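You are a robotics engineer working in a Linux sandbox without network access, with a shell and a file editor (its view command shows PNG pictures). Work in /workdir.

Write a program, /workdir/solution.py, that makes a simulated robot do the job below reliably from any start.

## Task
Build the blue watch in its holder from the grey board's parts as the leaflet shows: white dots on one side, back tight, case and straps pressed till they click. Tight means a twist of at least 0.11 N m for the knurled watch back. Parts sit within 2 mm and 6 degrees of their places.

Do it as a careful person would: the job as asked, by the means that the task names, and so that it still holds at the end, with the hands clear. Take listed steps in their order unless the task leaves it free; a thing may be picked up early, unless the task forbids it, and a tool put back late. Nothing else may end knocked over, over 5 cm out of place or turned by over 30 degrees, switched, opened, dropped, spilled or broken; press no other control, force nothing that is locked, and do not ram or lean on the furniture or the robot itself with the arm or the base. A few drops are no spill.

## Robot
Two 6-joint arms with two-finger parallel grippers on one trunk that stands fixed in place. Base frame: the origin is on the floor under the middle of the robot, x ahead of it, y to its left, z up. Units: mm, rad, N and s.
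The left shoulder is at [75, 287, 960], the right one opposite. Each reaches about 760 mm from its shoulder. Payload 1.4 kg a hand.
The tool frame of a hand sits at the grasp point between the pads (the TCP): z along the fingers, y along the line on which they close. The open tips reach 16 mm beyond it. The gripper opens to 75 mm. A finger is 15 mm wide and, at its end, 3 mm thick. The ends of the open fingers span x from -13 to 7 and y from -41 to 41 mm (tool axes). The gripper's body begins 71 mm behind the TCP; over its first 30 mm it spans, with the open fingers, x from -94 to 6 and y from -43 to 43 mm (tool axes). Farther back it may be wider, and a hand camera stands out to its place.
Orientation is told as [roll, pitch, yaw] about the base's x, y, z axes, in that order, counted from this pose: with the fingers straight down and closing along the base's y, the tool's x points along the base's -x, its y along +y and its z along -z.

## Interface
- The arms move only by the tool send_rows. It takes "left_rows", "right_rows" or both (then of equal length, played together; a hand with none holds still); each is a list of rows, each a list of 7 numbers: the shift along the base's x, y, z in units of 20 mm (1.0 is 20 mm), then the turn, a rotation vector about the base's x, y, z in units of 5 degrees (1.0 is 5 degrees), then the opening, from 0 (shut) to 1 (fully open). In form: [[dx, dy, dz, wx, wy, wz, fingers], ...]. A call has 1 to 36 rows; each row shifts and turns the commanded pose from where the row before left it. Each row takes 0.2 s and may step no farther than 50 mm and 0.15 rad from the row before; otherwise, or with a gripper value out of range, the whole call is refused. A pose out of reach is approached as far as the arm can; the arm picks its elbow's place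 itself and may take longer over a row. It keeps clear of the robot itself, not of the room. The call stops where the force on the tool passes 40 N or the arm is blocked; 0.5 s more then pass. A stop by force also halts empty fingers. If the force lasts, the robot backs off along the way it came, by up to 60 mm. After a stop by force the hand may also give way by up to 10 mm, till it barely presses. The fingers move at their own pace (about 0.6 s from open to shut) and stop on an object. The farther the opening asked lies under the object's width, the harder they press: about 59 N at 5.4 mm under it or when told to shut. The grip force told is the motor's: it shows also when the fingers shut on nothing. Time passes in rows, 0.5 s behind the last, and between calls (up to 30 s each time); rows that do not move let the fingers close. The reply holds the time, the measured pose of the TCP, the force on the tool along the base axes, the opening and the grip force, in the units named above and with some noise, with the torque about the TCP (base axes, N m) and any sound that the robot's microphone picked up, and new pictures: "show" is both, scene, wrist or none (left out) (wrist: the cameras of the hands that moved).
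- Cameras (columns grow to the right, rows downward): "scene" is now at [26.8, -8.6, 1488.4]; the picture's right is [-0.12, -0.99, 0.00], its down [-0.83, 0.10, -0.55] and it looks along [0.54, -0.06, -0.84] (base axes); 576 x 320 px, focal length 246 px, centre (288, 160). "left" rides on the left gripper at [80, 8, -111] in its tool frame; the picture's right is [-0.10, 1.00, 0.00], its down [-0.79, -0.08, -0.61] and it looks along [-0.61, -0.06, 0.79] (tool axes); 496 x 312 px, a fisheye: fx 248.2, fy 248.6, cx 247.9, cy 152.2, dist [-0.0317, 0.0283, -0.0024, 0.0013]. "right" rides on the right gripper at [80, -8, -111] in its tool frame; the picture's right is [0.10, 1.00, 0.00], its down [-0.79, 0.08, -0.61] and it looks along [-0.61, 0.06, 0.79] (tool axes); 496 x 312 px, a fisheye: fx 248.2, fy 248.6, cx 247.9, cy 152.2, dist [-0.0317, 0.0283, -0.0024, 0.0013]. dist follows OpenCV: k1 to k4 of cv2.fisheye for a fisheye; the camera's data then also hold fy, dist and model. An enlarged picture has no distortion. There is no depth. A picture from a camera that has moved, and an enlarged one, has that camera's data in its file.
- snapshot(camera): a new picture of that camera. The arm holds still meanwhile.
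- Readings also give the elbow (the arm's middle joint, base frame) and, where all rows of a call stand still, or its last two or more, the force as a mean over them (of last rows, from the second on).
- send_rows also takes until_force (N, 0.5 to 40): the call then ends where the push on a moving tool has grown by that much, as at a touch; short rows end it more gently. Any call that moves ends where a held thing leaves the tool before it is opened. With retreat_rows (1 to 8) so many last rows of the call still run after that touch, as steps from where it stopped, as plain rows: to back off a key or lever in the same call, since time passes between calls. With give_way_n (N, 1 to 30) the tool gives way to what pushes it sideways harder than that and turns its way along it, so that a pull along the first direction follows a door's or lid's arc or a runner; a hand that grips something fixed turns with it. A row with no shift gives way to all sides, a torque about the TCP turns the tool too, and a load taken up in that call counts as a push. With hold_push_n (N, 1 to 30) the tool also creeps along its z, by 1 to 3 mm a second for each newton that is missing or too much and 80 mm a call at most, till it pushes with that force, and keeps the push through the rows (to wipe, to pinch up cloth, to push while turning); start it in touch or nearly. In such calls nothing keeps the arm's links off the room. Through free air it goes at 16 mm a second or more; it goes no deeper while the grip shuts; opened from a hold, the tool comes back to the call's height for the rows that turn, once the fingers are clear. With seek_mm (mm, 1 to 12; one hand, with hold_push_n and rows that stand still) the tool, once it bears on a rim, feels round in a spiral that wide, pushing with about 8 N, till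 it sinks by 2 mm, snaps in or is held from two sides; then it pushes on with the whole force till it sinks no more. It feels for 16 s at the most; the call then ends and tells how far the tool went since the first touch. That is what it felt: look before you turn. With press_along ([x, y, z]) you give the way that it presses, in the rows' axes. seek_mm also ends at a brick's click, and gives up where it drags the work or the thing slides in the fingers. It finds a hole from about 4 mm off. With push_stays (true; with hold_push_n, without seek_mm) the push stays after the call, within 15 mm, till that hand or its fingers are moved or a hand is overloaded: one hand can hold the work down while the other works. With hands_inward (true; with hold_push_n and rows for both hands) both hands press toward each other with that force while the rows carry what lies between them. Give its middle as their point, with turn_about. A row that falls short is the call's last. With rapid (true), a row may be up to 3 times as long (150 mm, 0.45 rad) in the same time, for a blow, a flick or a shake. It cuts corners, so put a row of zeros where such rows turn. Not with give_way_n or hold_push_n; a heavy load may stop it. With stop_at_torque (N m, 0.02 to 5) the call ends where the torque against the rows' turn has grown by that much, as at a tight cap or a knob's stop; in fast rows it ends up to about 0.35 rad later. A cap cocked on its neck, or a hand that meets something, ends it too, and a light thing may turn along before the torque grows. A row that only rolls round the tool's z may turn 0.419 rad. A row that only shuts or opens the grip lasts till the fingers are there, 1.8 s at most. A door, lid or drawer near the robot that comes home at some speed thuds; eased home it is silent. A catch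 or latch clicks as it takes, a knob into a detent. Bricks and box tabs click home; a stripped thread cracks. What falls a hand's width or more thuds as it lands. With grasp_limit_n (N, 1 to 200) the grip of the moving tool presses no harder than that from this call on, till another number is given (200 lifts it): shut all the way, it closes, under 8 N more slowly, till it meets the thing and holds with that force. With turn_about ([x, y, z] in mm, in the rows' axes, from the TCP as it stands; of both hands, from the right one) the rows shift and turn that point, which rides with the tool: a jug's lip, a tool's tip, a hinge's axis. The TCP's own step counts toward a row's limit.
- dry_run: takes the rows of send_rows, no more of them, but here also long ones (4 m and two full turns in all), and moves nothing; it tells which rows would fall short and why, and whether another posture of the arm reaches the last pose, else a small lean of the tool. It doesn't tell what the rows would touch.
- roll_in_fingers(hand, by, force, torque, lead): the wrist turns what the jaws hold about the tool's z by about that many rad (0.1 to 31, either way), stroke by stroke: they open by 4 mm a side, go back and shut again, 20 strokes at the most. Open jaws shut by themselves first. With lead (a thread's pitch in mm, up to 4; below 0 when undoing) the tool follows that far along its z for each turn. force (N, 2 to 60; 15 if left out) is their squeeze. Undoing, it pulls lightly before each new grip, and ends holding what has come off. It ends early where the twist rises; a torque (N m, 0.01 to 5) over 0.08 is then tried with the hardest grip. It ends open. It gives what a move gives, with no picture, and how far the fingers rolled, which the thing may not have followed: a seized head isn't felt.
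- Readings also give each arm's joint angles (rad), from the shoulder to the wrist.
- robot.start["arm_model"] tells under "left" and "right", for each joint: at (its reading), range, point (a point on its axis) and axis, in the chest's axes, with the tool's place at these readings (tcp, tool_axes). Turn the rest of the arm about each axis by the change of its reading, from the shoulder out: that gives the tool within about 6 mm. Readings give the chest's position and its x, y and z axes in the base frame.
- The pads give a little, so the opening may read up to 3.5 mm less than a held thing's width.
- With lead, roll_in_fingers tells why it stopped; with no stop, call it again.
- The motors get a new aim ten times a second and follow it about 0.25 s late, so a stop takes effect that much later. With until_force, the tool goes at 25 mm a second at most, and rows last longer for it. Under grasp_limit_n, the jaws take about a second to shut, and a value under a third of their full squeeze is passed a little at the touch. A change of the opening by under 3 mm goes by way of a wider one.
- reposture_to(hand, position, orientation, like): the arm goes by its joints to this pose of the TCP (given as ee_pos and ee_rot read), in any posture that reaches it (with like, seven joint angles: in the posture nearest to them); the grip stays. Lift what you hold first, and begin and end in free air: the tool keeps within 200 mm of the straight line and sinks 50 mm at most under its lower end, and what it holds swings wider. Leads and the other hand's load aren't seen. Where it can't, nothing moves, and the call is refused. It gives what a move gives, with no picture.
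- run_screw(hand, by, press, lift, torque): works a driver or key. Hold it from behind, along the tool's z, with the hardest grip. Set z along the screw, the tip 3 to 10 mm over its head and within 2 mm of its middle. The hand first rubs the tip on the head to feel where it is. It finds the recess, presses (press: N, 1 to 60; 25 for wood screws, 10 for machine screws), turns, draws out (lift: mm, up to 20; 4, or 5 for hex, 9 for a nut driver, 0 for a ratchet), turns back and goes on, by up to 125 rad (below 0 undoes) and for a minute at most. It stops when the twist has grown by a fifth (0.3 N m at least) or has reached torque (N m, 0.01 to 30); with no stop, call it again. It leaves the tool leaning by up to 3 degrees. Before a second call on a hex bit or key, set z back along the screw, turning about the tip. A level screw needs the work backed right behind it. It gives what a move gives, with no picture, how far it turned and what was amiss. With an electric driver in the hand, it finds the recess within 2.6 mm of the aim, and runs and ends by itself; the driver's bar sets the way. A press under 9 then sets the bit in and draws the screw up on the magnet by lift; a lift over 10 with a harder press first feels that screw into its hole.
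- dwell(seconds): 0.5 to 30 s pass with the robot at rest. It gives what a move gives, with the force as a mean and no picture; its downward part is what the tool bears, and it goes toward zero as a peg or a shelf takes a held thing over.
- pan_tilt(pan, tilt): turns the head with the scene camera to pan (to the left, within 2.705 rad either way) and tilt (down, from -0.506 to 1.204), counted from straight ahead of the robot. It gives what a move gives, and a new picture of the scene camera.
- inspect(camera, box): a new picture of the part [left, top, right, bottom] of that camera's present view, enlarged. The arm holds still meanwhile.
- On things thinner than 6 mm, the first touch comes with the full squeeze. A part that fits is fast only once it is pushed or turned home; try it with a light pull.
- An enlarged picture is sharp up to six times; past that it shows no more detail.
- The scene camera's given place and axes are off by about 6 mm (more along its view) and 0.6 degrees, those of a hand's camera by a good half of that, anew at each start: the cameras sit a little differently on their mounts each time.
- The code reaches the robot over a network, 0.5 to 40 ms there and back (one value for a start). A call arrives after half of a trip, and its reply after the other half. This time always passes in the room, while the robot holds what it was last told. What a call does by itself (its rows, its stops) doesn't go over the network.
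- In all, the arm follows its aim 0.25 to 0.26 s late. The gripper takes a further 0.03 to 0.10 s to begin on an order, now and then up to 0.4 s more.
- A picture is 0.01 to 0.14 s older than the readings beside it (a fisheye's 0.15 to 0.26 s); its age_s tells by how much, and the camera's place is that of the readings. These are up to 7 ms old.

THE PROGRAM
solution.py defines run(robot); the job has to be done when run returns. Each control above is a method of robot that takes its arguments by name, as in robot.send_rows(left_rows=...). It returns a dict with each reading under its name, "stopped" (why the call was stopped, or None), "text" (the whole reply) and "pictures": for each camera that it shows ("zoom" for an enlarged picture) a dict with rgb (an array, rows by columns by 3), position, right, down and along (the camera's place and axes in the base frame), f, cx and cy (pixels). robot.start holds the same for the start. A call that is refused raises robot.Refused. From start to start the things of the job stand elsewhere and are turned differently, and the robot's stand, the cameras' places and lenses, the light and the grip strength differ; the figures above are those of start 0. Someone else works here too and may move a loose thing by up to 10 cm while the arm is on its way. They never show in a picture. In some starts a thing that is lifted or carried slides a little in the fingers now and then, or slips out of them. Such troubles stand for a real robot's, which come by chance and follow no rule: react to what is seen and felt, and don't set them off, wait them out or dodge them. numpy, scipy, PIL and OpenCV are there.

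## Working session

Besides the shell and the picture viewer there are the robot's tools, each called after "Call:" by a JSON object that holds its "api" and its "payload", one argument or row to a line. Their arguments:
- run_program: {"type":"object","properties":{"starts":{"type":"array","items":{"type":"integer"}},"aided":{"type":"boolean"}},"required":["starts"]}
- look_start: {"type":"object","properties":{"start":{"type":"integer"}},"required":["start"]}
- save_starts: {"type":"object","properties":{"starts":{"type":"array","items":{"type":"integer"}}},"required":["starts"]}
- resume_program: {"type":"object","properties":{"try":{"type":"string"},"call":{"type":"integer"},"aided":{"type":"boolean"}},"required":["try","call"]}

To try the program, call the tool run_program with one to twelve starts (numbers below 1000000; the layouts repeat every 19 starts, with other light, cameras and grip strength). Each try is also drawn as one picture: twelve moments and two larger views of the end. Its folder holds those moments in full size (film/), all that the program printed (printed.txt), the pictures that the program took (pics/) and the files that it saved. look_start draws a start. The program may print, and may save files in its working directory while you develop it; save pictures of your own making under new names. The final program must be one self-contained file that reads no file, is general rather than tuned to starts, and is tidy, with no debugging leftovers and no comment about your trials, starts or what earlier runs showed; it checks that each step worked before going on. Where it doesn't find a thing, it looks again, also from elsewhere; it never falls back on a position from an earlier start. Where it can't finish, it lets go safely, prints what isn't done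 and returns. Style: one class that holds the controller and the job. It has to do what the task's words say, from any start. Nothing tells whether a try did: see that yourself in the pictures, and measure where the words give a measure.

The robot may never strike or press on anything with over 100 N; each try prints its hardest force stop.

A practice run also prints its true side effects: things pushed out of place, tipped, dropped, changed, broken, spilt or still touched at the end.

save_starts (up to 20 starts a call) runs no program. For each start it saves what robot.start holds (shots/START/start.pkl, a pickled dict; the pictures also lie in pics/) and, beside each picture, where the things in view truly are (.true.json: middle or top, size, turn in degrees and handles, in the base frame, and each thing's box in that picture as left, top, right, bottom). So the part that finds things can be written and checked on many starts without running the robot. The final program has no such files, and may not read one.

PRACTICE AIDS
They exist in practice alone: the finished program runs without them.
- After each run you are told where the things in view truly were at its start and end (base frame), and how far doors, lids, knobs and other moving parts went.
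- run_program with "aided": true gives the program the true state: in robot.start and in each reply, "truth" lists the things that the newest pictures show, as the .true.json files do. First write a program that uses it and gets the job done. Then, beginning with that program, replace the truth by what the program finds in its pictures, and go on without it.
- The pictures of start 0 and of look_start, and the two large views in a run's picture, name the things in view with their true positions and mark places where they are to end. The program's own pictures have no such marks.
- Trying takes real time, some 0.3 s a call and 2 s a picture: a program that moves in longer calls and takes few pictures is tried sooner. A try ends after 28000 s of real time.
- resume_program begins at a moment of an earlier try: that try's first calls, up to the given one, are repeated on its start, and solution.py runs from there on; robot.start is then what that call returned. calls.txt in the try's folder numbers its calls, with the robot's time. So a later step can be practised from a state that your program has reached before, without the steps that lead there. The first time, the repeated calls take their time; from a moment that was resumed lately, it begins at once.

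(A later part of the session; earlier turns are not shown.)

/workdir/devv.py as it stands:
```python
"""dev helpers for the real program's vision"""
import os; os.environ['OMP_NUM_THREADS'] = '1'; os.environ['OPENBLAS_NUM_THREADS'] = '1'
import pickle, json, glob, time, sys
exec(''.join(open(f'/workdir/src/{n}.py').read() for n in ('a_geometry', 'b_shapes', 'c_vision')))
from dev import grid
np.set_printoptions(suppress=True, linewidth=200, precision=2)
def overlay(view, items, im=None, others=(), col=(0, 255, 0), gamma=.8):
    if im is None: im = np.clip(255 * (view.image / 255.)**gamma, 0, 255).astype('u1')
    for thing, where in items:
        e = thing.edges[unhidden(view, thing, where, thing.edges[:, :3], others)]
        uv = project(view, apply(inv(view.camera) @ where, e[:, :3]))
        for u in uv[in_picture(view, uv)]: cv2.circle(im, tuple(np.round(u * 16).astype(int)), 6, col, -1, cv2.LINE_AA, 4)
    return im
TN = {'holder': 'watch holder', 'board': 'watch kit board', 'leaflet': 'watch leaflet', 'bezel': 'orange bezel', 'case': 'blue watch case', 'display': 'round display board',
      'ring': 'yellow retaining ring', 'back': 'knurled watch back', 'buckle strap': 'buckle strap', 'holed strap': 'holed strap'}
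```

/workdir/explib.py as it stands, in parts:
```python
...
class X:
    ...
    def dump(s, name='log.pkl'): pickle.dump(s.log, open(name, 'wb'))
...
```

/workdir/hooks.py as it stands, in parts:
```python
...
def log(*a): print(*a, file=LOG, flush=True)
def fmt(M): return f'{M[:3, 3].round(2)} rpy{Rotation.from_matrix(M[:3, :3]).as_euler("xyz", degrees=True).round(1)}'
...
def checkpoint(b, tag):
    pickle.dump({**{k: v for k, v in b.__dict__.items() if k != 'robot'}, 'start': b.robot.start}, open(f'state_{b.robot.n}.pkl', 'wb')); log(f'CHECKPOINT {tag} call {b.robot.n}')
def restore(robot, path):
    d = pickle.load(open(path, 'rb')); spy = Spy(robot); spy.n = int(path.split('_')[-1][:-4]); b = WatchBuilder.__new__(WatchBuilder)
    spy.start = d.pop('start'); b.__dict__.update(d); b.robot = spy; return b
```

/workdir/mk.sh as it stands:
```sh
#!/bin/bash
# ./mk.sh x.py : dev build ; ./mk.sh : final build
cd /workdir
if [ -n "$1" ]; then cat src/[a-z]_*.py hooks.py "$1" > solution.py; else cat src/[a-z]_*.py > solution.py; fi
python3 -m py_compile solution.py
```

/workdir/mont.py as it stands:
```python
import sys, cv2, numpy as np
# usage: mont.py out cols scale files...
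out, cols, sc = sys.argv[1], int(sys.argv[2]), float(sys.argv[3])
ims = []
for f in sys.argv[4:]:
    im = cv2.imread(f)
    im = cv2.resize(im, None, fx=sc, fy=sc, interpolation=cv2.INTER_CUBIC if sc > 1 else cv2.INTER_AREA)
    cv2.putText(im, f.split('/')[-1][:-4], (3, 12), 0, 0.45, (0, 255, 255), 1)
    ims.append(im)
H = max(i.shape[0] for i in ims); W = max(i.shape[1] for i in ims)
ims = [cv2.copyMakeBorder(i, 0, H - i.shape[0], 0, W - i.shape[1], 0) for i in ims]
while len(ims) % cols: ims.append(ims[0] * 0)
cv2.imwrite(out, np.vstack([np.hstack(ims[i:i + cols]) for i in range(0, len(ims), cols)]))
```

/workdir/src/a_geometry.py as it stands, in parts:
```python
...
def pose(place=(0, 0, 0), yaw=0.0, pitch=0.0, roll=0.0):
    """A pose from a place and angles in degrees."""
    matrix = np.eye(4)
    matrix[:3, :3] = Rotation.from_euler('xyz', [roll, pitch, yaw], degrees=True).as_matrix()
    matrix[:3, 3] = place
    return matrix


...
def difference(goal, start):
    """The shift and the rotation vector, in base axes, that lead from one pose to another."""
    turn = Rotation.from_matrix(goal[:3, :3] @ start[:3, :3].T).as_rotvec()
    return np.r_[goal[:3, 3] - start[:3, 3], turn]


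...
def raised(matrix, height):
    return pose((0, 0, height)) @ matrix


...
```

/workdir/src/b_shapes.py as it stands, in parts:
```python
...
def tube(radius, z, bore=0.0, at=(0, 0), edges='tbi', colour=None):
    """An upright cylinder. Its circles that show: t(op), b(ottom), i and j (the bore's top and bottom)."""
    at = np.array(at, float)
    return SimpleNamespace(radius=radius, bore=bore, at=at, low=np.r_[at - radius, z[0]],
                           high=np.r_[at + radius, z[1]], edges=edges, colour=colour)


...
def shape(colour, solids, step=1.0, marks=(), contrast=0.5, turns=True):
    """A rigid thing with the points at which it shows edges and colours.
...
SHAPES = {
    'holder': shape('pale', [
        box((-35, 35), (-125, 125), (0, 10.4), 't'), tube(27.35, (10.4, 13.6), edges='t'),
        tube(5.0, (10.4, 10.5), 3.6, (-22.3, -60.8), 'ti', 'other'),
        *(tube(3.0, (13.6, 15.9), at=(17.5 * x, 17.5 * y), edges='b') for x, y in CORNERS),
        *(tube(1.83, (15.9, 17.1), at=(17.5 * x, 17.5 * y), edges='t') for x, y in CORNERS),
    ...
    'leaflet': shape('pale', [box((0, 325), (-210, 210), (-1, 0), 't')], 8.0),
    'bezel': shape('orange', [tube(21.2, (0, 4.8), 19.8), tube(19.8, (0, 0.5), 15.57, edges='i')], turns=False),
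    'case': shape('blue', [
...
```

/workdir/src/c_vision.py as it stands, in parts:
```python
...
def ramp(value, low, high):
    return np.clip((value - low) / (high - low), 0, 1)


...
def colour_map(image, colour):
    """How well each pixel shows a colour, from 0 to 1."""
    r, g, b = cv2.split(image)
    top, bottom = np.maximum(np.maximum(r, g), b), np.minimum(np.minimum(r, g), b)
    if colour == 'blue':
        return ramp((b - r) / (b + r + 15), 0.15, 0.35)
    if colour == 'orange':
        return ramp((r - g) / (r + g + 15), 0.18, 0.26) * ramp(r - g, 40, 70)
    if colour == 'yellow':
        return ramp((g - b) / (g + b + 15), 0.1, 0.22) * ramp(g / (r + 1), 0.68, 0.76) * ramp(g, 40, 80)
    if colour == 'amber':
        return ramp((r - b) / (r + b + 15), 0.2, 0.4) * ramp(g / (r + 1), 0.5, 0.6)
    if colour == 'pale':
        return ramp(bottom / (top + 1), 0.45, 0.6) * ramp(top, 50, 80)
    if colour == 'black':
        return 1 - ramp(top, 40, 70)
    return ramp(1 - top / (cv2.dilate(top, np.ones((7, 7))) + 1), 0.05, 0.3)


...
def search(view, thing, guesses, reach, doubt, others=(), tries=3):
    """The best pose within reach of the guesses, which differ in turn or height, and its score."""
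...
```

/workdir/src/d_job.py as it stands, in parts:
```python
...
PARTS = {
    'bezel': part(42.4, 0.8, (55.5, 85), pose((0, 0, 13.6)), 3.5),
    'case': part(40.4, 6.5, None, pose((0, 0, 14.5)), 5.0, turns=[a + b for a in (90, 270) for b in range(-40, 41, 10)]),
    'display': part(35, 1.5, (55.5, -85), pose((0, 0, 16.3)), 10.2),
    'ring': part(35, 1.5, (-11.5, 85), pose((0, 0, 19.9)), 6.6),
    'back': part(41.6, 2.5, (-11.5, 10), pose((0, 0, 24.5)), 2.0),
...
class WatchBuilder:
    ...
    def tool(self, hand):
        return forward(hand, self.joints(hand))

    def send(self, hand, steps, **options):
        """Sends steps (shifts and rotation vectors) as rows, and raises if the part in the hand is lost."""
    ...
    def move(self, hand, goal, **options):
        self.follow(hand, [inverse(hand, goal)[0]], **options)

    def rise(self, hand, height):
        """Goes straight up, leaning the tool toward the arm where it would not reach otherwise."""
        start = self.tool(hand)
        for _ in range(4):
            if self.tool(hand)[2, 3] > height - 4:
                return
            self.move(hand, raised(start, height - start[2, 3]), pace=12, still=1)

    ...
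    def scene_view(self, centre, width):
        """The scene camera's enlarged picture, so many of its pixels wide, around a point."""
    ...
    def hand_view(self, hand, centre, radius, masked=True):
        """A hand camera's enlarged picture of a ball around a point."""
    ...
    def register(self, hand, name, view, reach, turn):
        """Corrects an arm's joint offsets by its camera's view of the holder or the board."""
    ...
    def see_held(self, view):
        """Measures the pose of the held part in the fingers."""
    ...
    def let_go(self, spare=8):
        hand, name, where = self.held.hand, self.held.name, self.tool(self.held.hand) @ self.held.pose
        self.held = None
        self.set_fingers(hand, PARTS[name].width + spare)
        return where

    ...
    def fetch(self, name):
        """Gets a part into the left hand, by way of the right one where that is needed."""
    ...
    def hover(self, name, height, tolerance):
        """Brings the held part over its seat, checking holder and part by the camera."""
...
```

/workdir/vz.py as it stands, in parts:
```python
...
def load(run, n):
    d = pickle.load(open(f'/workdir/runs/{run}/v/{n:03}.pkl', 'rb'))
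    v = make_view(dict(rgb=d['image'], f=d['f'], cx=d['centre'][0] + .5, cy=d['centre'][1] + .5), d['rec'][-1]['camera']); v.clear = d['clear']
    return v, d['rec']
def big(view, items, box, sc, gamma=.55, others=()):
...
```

```bash
cd /workdir && python3 - <<'EOF'
import re
p='src/b_shapes.py'; s=open(p).read()
s=s.replace("""    'bezel': shape('orange', [tube(21.2, (0, 4.8), 19.8), tube(19.8, (0, 0.5), 15.57, edges='i')], turns=False),""",
"""    'bezel': shape('orange', [tube(21.2, (0, 4.8), 19.8), tube(19.8, (0, 0.5), 15.57, edges='i'),
                              tube(15.57, (0, 0.4), edges='', colour='other')], turns=False),""")
open(p,'w').write(s)
p='src/c_vision.py'; s=open(p).read()
s=s.replace("""        return ramp((r - g) / (r + g + 15), 0.18, 0.26) * ramp(r - g, 40, 70)""",
"""        lit = ramp((r - g) / (r + g + 15), 0.18, 0.26) * ramp(r - g, 40, 70)
        return np.maximum(lit, ramp((r - g) / (r + g + 5), 0.3, 0.38))""")
open(p,'w').write(s)
EOF
cat >> hooks.py <<'EOF'
def rel(b, name):
    d = difference(b.tool('left') @ b.held.pose, b.seat(name)); return d * [1, 1, 1, 57.3, 57.3, 57.3]
def shot(b, tag, cam='left', centre=None, radius=45):
    c = b.places['holder'][:3, 3] + (0, 0, 20) if centre is None else centre
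    v = b.scene_view(c, 96) if cam == 'scene' else b.hand_view(cam, c, radius)
    NPIC[0] += 1; os.makedirs('v', exist_ok=True); v.n = NPIC[0]; v.im = np.clip(255 * (v.image / 255.)**.7, 0, 255).astype('u1'); v.rec = [dict(name='holder', where=b.places['holder'], camera=v.camera.copy())]
    cv2.imwrite(f'v/{v.n:03}.jpg', v.im[:, :, ::-1], [1, 92]); pickle.dump(dict(image=v.image.astype('u1'), f=v.f, centre=v.centre, clear=v.clear, rec=v.rec), open(f'v/{v.n:03}.pkl', 'wb')); log(f'   [{v.n}] shot {tag}')
    return v
EOF
cat > x2.py <<'EOF'
def lower(b, name, floor, most=9):
    seat = b.seat(name); lead = 0
    for i in range(16):
        now = b.tool('left') @ b.held.pose; r = rel(b, name)
        log(f'   lower {r} lead {lead:.1f} F {np.array(b.reply["left_wrist_force"])} {b.reply["text"][-0:0]}')
        if r[2] < floor or lead > most: break
        step = np.r_[-.6 * r[:2], -1.5]
        b.move('left', pose(step) @ b.tool('left'), still=1)
        lead += 1.5 + rel(b, name)[2] - r[2]
    return lead
def run(robot):
    b = restore(robot, '/workdir/runs/018_start2/state_41.pkl')
    log(robot.start['t'], b.reply['t'], robot.start['left_ee_pos'], b.reply['left_ee_pos'], list(robot.start.keys()))
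    b.hover('bezel', 18, 1.5); b.hover('bezel', 6, .6); checkpoint(b, 'bezel hover')
    lead = lower(b, 'bezel', -2); v = shot(b, 'down'); b.register('left', 'holder', v, 3, 0); b.see_held(v); log(rel(b, 'bezel'))
    b.move('left', raised(b.tool('left'), lead * .6)); log(rel(b, 'bezel'))
    b.built['bezel'] = PARTS['bezel'].seat; b.let_go(); shot(b, 'open'); b.rise('left', 850); b.send('left', [np.zeros(6)] * 2)
    v = shot(b, 'after', radius=60); b.register('left', 'holder', v, 3, 0); w, s = search(v, SHAPES['bezel'], [b.seat('bezel')], 3, (2, 2, 2, 2, 2, 2), [(SHAPES['holder'], b.places['holder'])]); log('bezel in holder', fmt(inv(b.places['holder']) @ w))
    checkpoint(b, 'bezel in')
    b.fetch('case'); checkpoint(b, 'case held')
    b.hover('case', 20, 1.5); b.hover('case', 8, .5); checkpoint(b, 'case hover')
EOF
./mk.sh x2.py
```

```text
(no output)
```

Call:
{"api": "resume_program", "payload": {
  "try": "018_start2",
  "call": 41
}}

```text
start 2: the program ran to its end; ended at 262 s after 149 calls; force stops 0; side effects: wa case is still touched; picture: runs/019_start2/film.png
truly, at the start (base frame, mm): orange bezel middle [510.0, -40.0, 797.0], turned -90.0 degrees; round display board middle [510.0, -210.0, 798.0], turned -90.0 degrees; yellow retaining ring middle [443.0, -40.0, 797.0], turned -90.0 degrees; blue watch case middle [477.0, -375.0, 786.0], turned -160.0 degrees; knurled watch back middle [443.0, -115.0, 798.0], turned -90.0 degrees; buckle strap middle [443.0, -199.0, 797.0], turned -90.0 degrees; holed strap middle [393.0, -152.0, 797.0], turned 90.0 degrees; watch holder middle [410.0, 160.0, 793.0], turned -90.0 degrees; watch kit board middle [455.0, -125.0, 787.0], turned -90.0 degrees; watch leaflet middle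 [596.0, 244.0, 913.0], turned -87.0 degrees
truly, at the end (base frame, mm): orange bezel middle [410.0, 160.0, 798.0], turned -139.0 degrees; round display board middle [510.0, -210.0, 798.0], turned -90.0 degrees; yellow retaining ring middle [443.0, -40.0, 797.0], turned -90.0 degrees; blue watch case middle [410.0, 160.0, 809.0], turned -90.0 degrees; knurled watch back middle [443.0, -115.0, 798.0], turned -90.0 degrees; buckle strap middle [443.0, -199.0, 797.0], turned -90.0 degrees; holed strap middle [393.0, -152.0, 797.0], turned 90.0 degrees; watch holder middle [410.0, 160.0, 793.0], turned -90.0 degrees; watch leaflet middle [596.0, 243.0, 913.0], turned -87.0 degrees; watch kit board middle [455.0, -125.0, 787.0], turned -90.0 degrees; antistatic brush middle [669.0, -75.0, 786.0], turned 0.0 degrees; circuit board middle [640.0, -150.0, 790.0], turned -90.0 degrees; open watch head middle [640.0, -150.0, 789.0], turned -90.0 degrees; circuit board middle [827.0, 185.0, 795.0], turned -90.0 degrees; watch case middle [829.0, 180.0, 786.0], turned -10.0 degrees; circuit board middle [635.0, -205.0, 790.0], turned -55.0 degrees
truly, parts that move: bottom gift box lid turns from 0 (shut) to 150 (open) degrees: -0 at the start, -0 to -0 on the way, -0 at the end
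```

```bash
cd /workdir && cut -c1-200 runs/019_start2/dev.txt; python3 mont.py /tmp/m.png 4 0.8 runs/019_start2/v/*.jpg
```

```text
67.9 68.1 [507.2, -47.1, 846.5] [507.8, -48.3, 848.0] ['stopped', 'text', 't', 'left_ee_pos', 'left_ee_rot', 'left_wrist_force', 'left_ft_torque', 'left_width', 'left_grasp_force', 'left_joint angles'
hover bezel 18 1.5 @call 41 t=68.1
   [1] search holder n=1 r=8 score 1.63 [408.52 158.12 779.71] rpy[ 0.3 -0.8  0.2] moved [-2.03  0.75 -0.15] 0.4s
   [1] search bezel n=1 r=2.5 score 1.30 [411.32 152.25 809.95] rpy[ 0.6  1.1 -0.3] moved [-0.55 -3.82 -0.35] 0.1s
   [1] search bezel n=45 r=10 score 1.70 [411.72 155.06 812.98] rpy[-1.9  1.  -0.3] moved [-0.15 -1.01  2.68] 2.4s
   [2] search holder n=1 r=8 score 1.97 [410.07 155.79 779.61] rpy[ 0.   0.1 -0.1] moved [-0.49 -1.58 -0.25] 0.4s
   [2] search bezel n=1 r=2.5 score 1.68 [410.75 158.98 809.15] rpy[-0.8  0.8  0.1] moved [-0.02 -0.17 -0.09] 0.1s
   [3] search holder n=1 r=8 score 1.90 [410.81 157.27 780.66] rpy[-0. -0. -0.] moved [ 0.25 -0.1   0.8 ] 0.4s
   [3] search bezel n=1 r=2.5 score 1.68 [409.24 156.91 809.08] rpy[ 0.   0.5 -0.2] moved [-0.01  0.   -0.01] 0.1s
  held [ 2.03 -0.21 13.33] rpy[-156.4   -0.3   90. ] w 40.9 50.8 tool [409.49 160.38 822.1 ] rpy[ -0.2 -23.5 -90. ]
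hover bezel 6 0.6 @call 52 t=81.9
  settle True in 7: miss [ 0.53 -0.26  0.38 -0.12 -0.2   0.01]
   [4] search holder n=1 r=3 score 2.02 [410.5  157.39 779.04] rpy[-0.1  0.1  0. ] moved [-0.06  0.01 -0.82] 0.4s
   [4] search bezel n=1 r=2.5 score 1.63 [410.05 157.8  800.06] rpy[0.3 0.1 0. ] moved [-0.01  0.22  0.15] 0.1s
  held [ 2.17 -0.21 13.1 ] rpy[-156.3   -0.3   90. ] w 40.9 51.0 tool [410.21 160.99 812.95] rpy[  0.2 -23.3 -89.9]
CHECKPOINT bezel hover call 60
   lower [-0.51  0.43  6.6   0.33  0.06  0.01] lead 0.0 F [-1.4  0.6 -0.6] 
   lower [-0.41  0.53  6.5   0.33  0.06  0.01] lead 1.4 F [-1.4  0.8  2.7] 
   lower [-0.4   0.43  6.29  0.34  0.06  0.12] lead 2.7 F [-1.1  0.2  2.2] 
   lower [-0.43  0.13  6.19  0.34  0.16  0.07] lead 4.1 F [-1.5  1.6  3.2] 
   lower [-0.43  0.13  6.09  0.34  0.16  0.07] lead 5.5 F [-2.3  2.2  4.2] 
   lower [-0.43  0.13  5.88  0.34  0.16  0.07] lead 6.8 F [-3.6  2.1  6.1] 
   lower [-0.33  0.13  5.78  0.34  0.16  0.13] lead 8.2 F [-3.   1.6  5.3] 
   lower [-0.35  0.13  5.68  0.34  0.21  0.11] lead 9.6 F [-2.   1.5  8. ] 
   [5] shot down
   [5] search holder n=1 r=3 score 2.04 [410.63 157.21 779.08] rpy[ 0.   0.1 -0. ] moved [ 0.07 -0.16 -0.78] 0.4s
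   [5] search bezel n=1 r=2.5 score 1.69 [410.14 157.74 800.02] rpy[0.1 0.1 0.2] moved [0.05 0.07 0.1 ] 0.1s
[-0.41  0.37  6.56  0.15  0.07  0.14]
[-0.42  0.37  6.96  0.15  0.07  0.14]
let_go @call 69 t=98.3
   [6] shot open
   [7] shot after
   [7] search holder n=1 r=3 score 1.99 [410.41 157.84 781.68] rpy[ 0.1 -0.3  0. ] moved [-0.15  0.47  1.82] 0.4s
   [7] search bezel n=1 r=3 score 1.83 [410.17 157.51 793.9 ] rpy[-0.1  0.3  0. ] moved [-0.39  0.13  0.44] 0.4s
bezel in holder [-0.39  0.13 14.04] rpy[-0.1  0.3 -0. ]
CHECKPOINT bezel in call 75
take right case @call 80 t=113.7
   [8] search case n=35 r=25 score 1.69 [ 483.17 -368.01  787.54] rpy[ -0.9  -0.3 -69. ] moved [ 7.2  -1.83  7.54] 2.2s
   [9] search case n=3 r=8 score 1.71 [ 484.24 -368.13  788.52] rpy[ -1.   -0.7 -69.2] moved [ 1.08 -0.11  0.98] 0.6s
  settle True in 1: miss [ 0.    0.12 -1.79  0.03 -0.15 -0.29]
  settle True in 7: miss [ 0.44 -0.05  0.35  0.1  -0.05 -0.12]
  held [ 0.94  0.   23.38] rpy[-179.9   -0.1  -90. ] w 39.0 51.0 tool [ 484.86 -367.79  838.48] rpy[-0.1  0.1 20.7]
put_down @call 100 t=138.0
let_go @call 106 t=149.3
take left case @call 113 t=162.6
   [10] search case n=35 r=25 score 1.75 [329.27  39.03 779.81] rpy[-0.6  0.3 -0.5] moved [-5.57 -1.72 -0.19] 2.4s
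   [11] search case n=3 r=8 score 1.45 [328.94  38.11 779.18] rpy[-0.8 -0.1 -0.5] moved [-0.33 -0.92 -0.63] 0.9s
  settle True in 2: miss [-0.76  0.54  0.58  0.01 -0.09 -0.26]
  settle True in 3: miss [ 0.4  -0.34  0.    0.01 -0.04 -0.03]
  held [ 0.09  0.   21.99] rpy[-179.9   -0.1   90. ] w 39.1 50.9 tool [329.47  37.93 838.2 ] rpy[  0.   -0.1 -90.5]
CHECKPOINT case held call 129
hover case 20 1.5 @call 129 t=184.5
   [12] search holder n=1 r=8 score 2.10 [410.36 158.73 778.28] rpy[-0.2 -0.7  0.3] moved [-0.2   1.36 -1.58] 0.6s
   [12] search case n=1 r=2.5 score 1.27 [411.22 155.27 817.5 ] rpy[-0.1  0.4 -0.7] moved [-0.12  0.42 -0.11] 0.3s
   [12] search case n=45 r=10 score 1.28 [411.13 155.63 815.8 ] rpy[ 3.   0.4 -0.8] moved [-0.21  0.78 -1.81] 3.0s
   [13] search holder n=1 r=8 score 2.14 [411.49 157.11 780.22] rpy[-0.1 -0.   0.1] moved [ 0.93 -0.27  0.36] 0.4s
   [13] search case n=1 r=2.5 score 1.25 [410.   157.   812.98] rpy[ 0.9 -0.3 -0. ] moved [0.03 0.02 0.1 ] 0.1s
   [13] search case n=45 r=10 score 1.26 [410.06 156.7  814.61] rpy[-2.1 -0.1  0.1] moved [ 0.09 -0.29  1.73] 2.1s
   [14] search holder n=1 r=8 score 2.18 [409.37 156.21 779.59] rpy[ 0.2 -0.1 -0.2] moved [-1.19 -1.16 -0.27] 0.4s
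   [14] search case n=1 r=2.5 score 1.29 [411.05 158.83 814.81] rpy[-0.2  0.3  0.4] moved [-0.02 -0.07 -0.11] 0.2s
   [14] search case n=45 r=10 score 1.30 [410.92 159.13 813.05] rpy[2.8 0.3 0.3] moved [-0.15  0.23 -1.87] 2.1s
   [15] search holder n=1 r=8 score 2.10 [411.52 158.59 780.24] rpy[-0.1  0.1  0.3] moved [0.96 1.22 0.38] 0.4s
   [15] search case n=1 r=2.5 score 1.26 [409.52 156.01 813.37] rpy[ 0.5  0.  -0.4] moved [0.02 0.23 0.34] 0.1s
   [15] search case n=45 r=10 score 1.27 [409.62 155.67 814.93] rpy[-2.6  0.  -0.2] moved [ 0.12 -0.11  1.91] 2.1s
   [16] search holder n=1 r=8 score 2.13 [409.35 156.11 779.1 ] rpy[ 0.2  0.1 -0.2] moved [-1.21 -1.26 -0.76] 0.5s
   [16] search case n=1 r=2.5 score 1.26 [412.55 158.07 817.51] rpy[-0.7 -0.4  0.1] moved [-0.   -0.11 -0.11] 0.2s
   [16] search case n=45 r=10 score 1.28 [412.49 158.4  815.78] rpy[ 2.4 -0.4  0. ] moved [-0.07  0.22 -1.84] 2.3s
   [17] search holder n=1 r=8 score 2.06 [412.08 158.14 780.81] rpy[-0.2 -0.1  0.2] moved [1.52 0.77 0.95] 0.4s
   [17] search case n=1 r=2.5 score 1.29 [409.84 155.85 814.63] rpy[ 0.4 -0.1 -0.2] moved [0.03 0.18 0.23] 0.2s
   [17] search case n=45 r=10 score 1.30 [409.84 155.75 814.49] rpy[ 0.3 -0.2 -0.2] moved [0.03 0.08 0.09] 2.1s
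   [18] search holder n=1 r=8 score 2.10 [410.59 157.89 779.63] rpy[0.  0.  0.1] moved [ 0.03  0.52 -0.23] 0.4s
   [18] search case n=1 r=2.5 score 1.26 [409.98 155.89 815.02] rpy[ 0.4 -0.2 -0.2] moved [0.01 0.14 0.19] 0.1s
   [18] search case n=45 r=10 score 1.28 [410.05 155.52 816.58] rpy[-2.8 -0.2 -0.1] moved [ 0.08 -0.23  1.76] 2.2s
  held [ 0.55 -0.1  22.04] rpy[180.   -0.   90.4] w 39.1 51.1 tool [410.08 156.01 838.63] rpy[  0.2  -2.7 -89.7]
hover case 8 0.5 @call 160 t=225.8
  settle True in 3: miss [-0.02 -0.4   0.35  0.05  0.06  0.13]
   [19] search holder n=1 r=3 score 2.00 [409.4  155.79 779.01] rpy[ 0.1  0.  -0.3] moved [-1.16 -1.58 -0.85] 0.3s
   [19] search case n=1 r=2.5 score 1.25 [411.66 159.3  802.71] rpy[-0.3 -0.   0.2] moved [-0.05 -0.1  -0.15] 0.1s
   [19] search case n=45 r=10 score 1.29 [411.56 159.6  800.96] rpy[ 2.7 -0.   0. ] moved [-0.15  0.21 -1.9 ] 2.2s
  settle True in 9: miss [ 0.33 -0.07 -0.37  0.17  0.07  0.12]
   [20] search holder n=1 r=3 score 2.13 [411.55 158.67 780.45] rpy[-0.1  0.   0.2] moved [0.99 1.3  0.59] 0.3s
   [20] search case n=1 r=2.5 score 1.26 [409.25 156.14 802.22] rpy[-0.  -0.1 -0.3] moved [0.04 0.03 0.08] 0.1s
   [20] search case n=45 r=10 score 1.27 [409.25 156.   802.02] rpy[-0.1 -0.1 -0.3] moved [ 0.03 -0.12 -0.11] 2.1s
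  settle True in 8: miss [0.11 0.11 0.04 0.03 0.2  0.06]
   [21] search holder n=1 r=3 score 2.11 [410.27 156.68 779.31] rpy[ 0.1 -0.   0. ] moved [-0.29 -0.69 -0.55] 0.4s
   [21] search case n=1 r=2.5 score 1.29 [410.71 158.1  803.02] rpy[ 0.  -0.  -0.1] moved [-0.05  0.12  0.15] 0.1s
   [21] search case n=45 r=10 score 1.29 [410.71 158.11 803.04] rpy[ 0.  -0.  -0.1] moved [-0.05  0.14  0.17] 2.0s
  settle True in 6: miss [-0.04  0.29  0.79  0.05 -0.19  0.03]
   [22] search holder n=1 r=3 score 2.05 [410.29 156.57 780.05] rpy[-0.1  0.  -0.1] moved [-0.27 -0.8   0.19] 0.4s
   [22] search case n=1 r=2.5 score 1.28 [410.88 157.85 801.42] rpy[0.1 0.  0.1] moved [0.03 0.   0.04] 0.1s
   [22] search case n=45 r=10 score 1.29 [410.87 157.73 801.27] rpy[-0.   0.   0.1] moved [ 0.03 -0.11 -0.12] 2.3s
  held [ 0.66 -0.24 24.03] rpy[-177.2   -0.1   90.5] w 39.1 51.0 tool [411.09 158.26 825.3 ] rpy[  0.1  -2.8 -89.3]
CHECKPOINT case hover call 190
```

View /tmp/m.png

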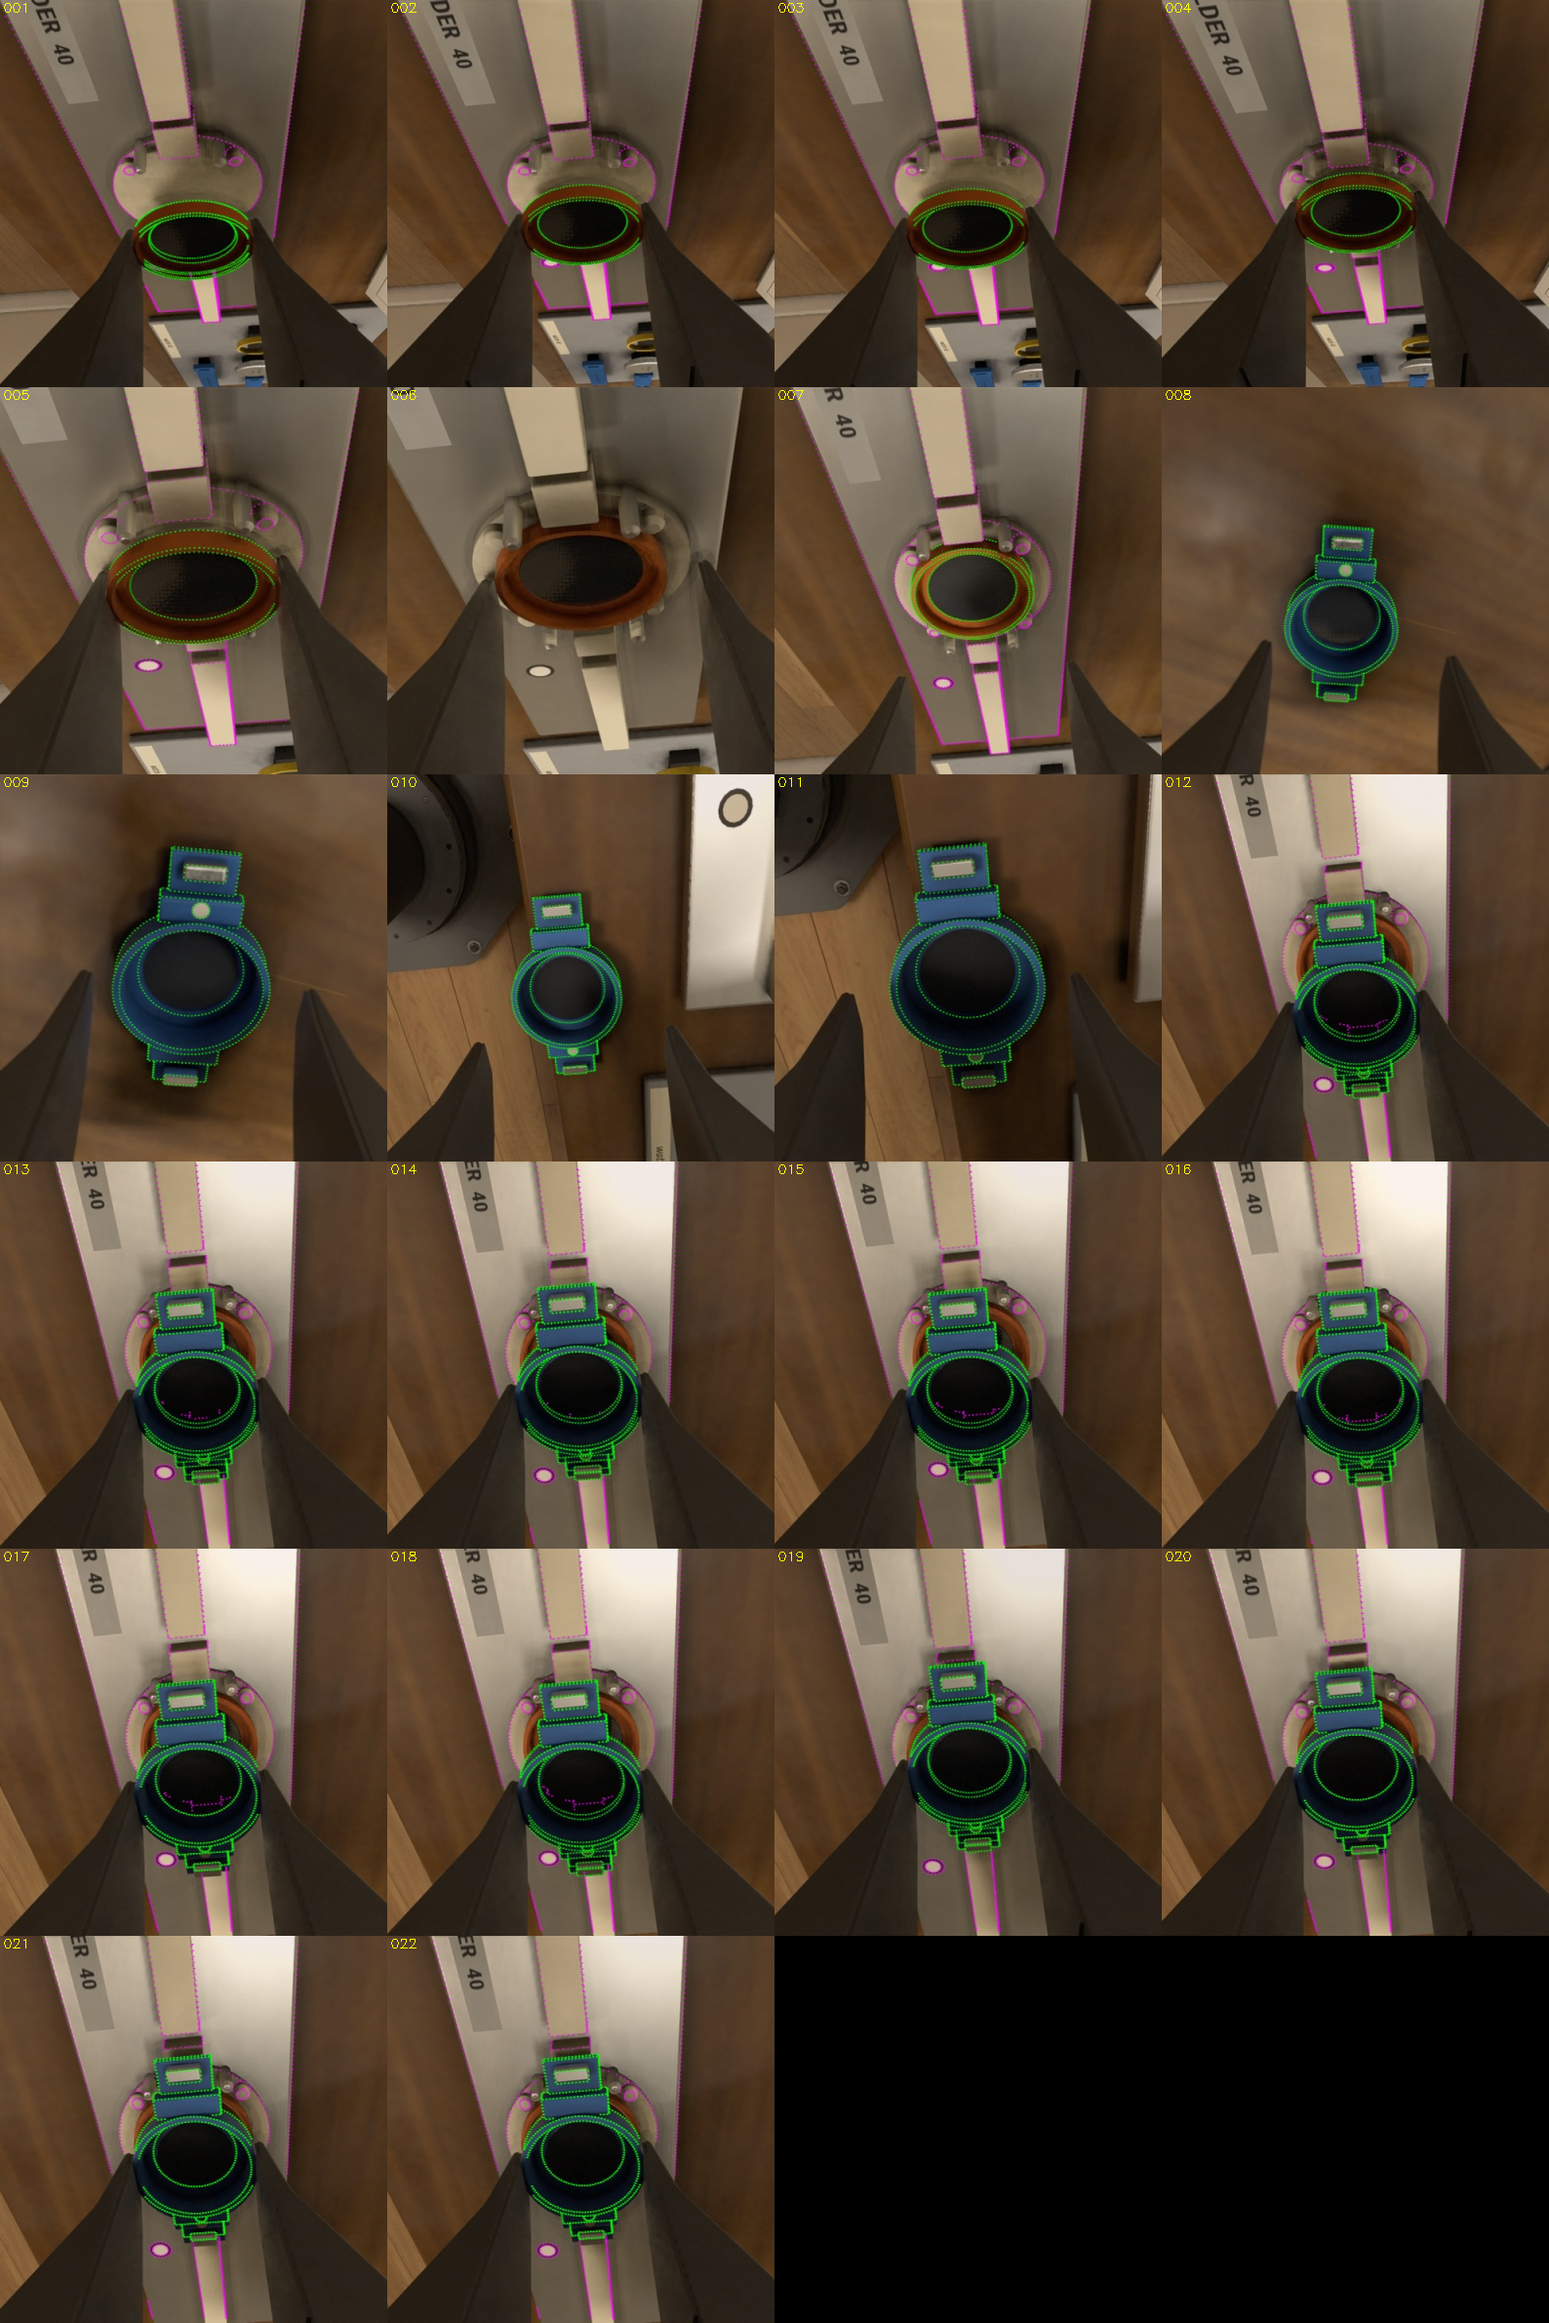

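```bash
cd /workdir && sed -n '39,44p;188,192p' runs/019_start2/calls.txt; python3 vz.py 019_start2 19 130 120 370 440 3
```

```text
39 65.6 s send_rows
40 67.0 s send_rows
41 67.9 s send_rows
42 71.5 s send_rows
43 72.4 s send_rows
44 73.6 s send_rows
188 260.5 s send_rows
189 261.5 s send_rows
190 261.5 s inspect
```

View /tmp/m.png

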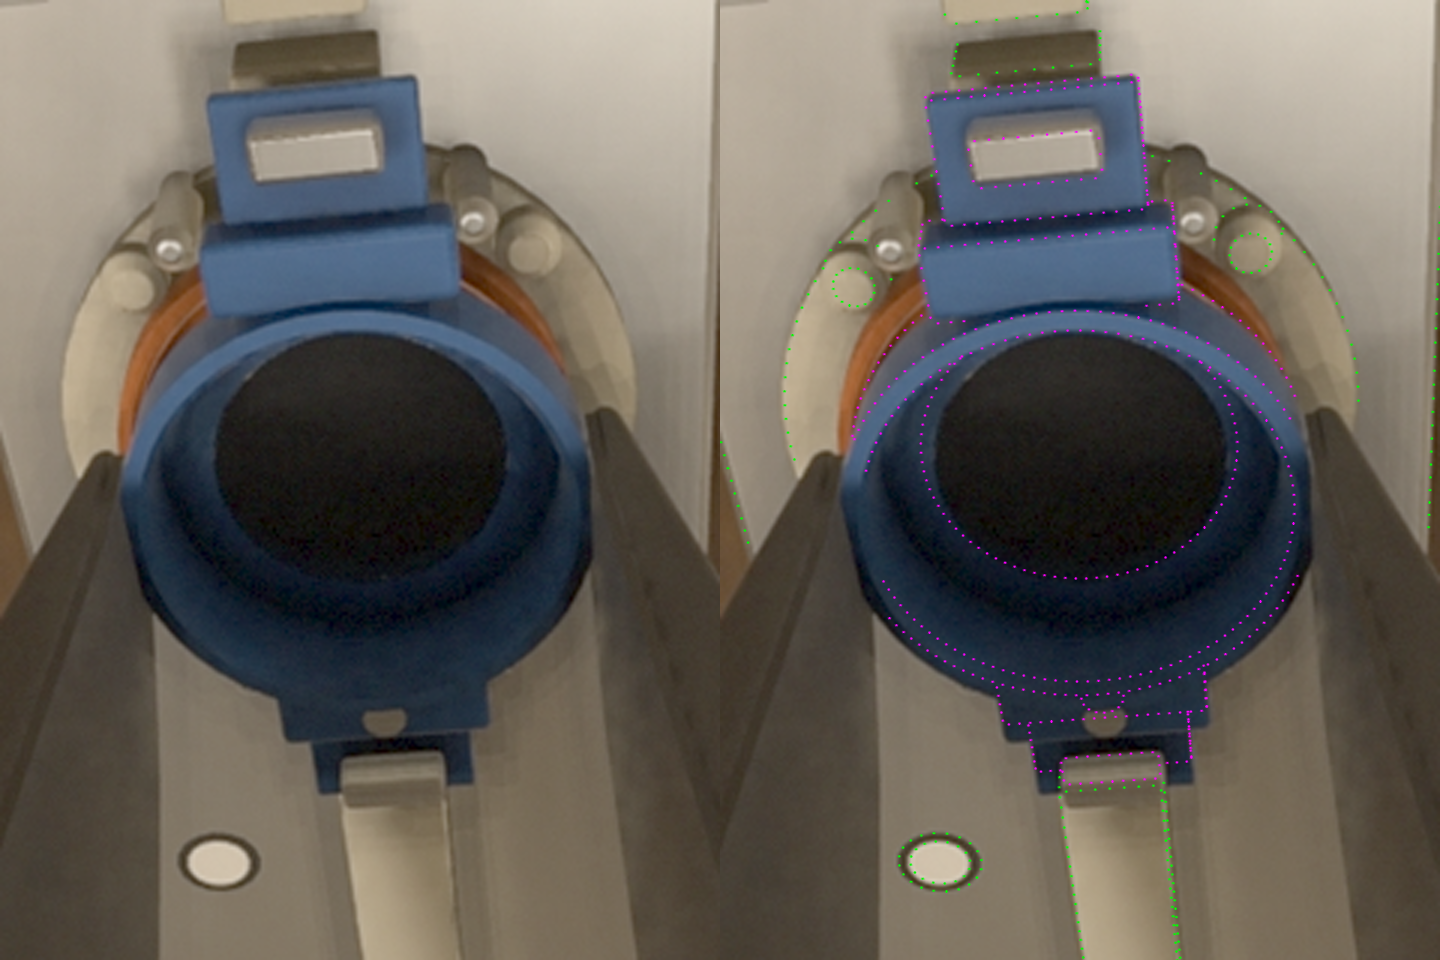

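```bash
cd /workdir && cat > t1.py <<'EOF'
from vz import *
ims=[]
for n,box in ((9,(120,70,370,410)),(11,(120,70,370,410))):
    v, rec = load('019_start2', n); ims.append(big(v, [(SHAPES['case'], rec[-1]['where'])], box, 3, .5))
cv2.imwrite('/tmp/m.png', np.hstack(ims)[:, :, ::-1])
EOF
python3 t1.py
```

```text
(no output)
```

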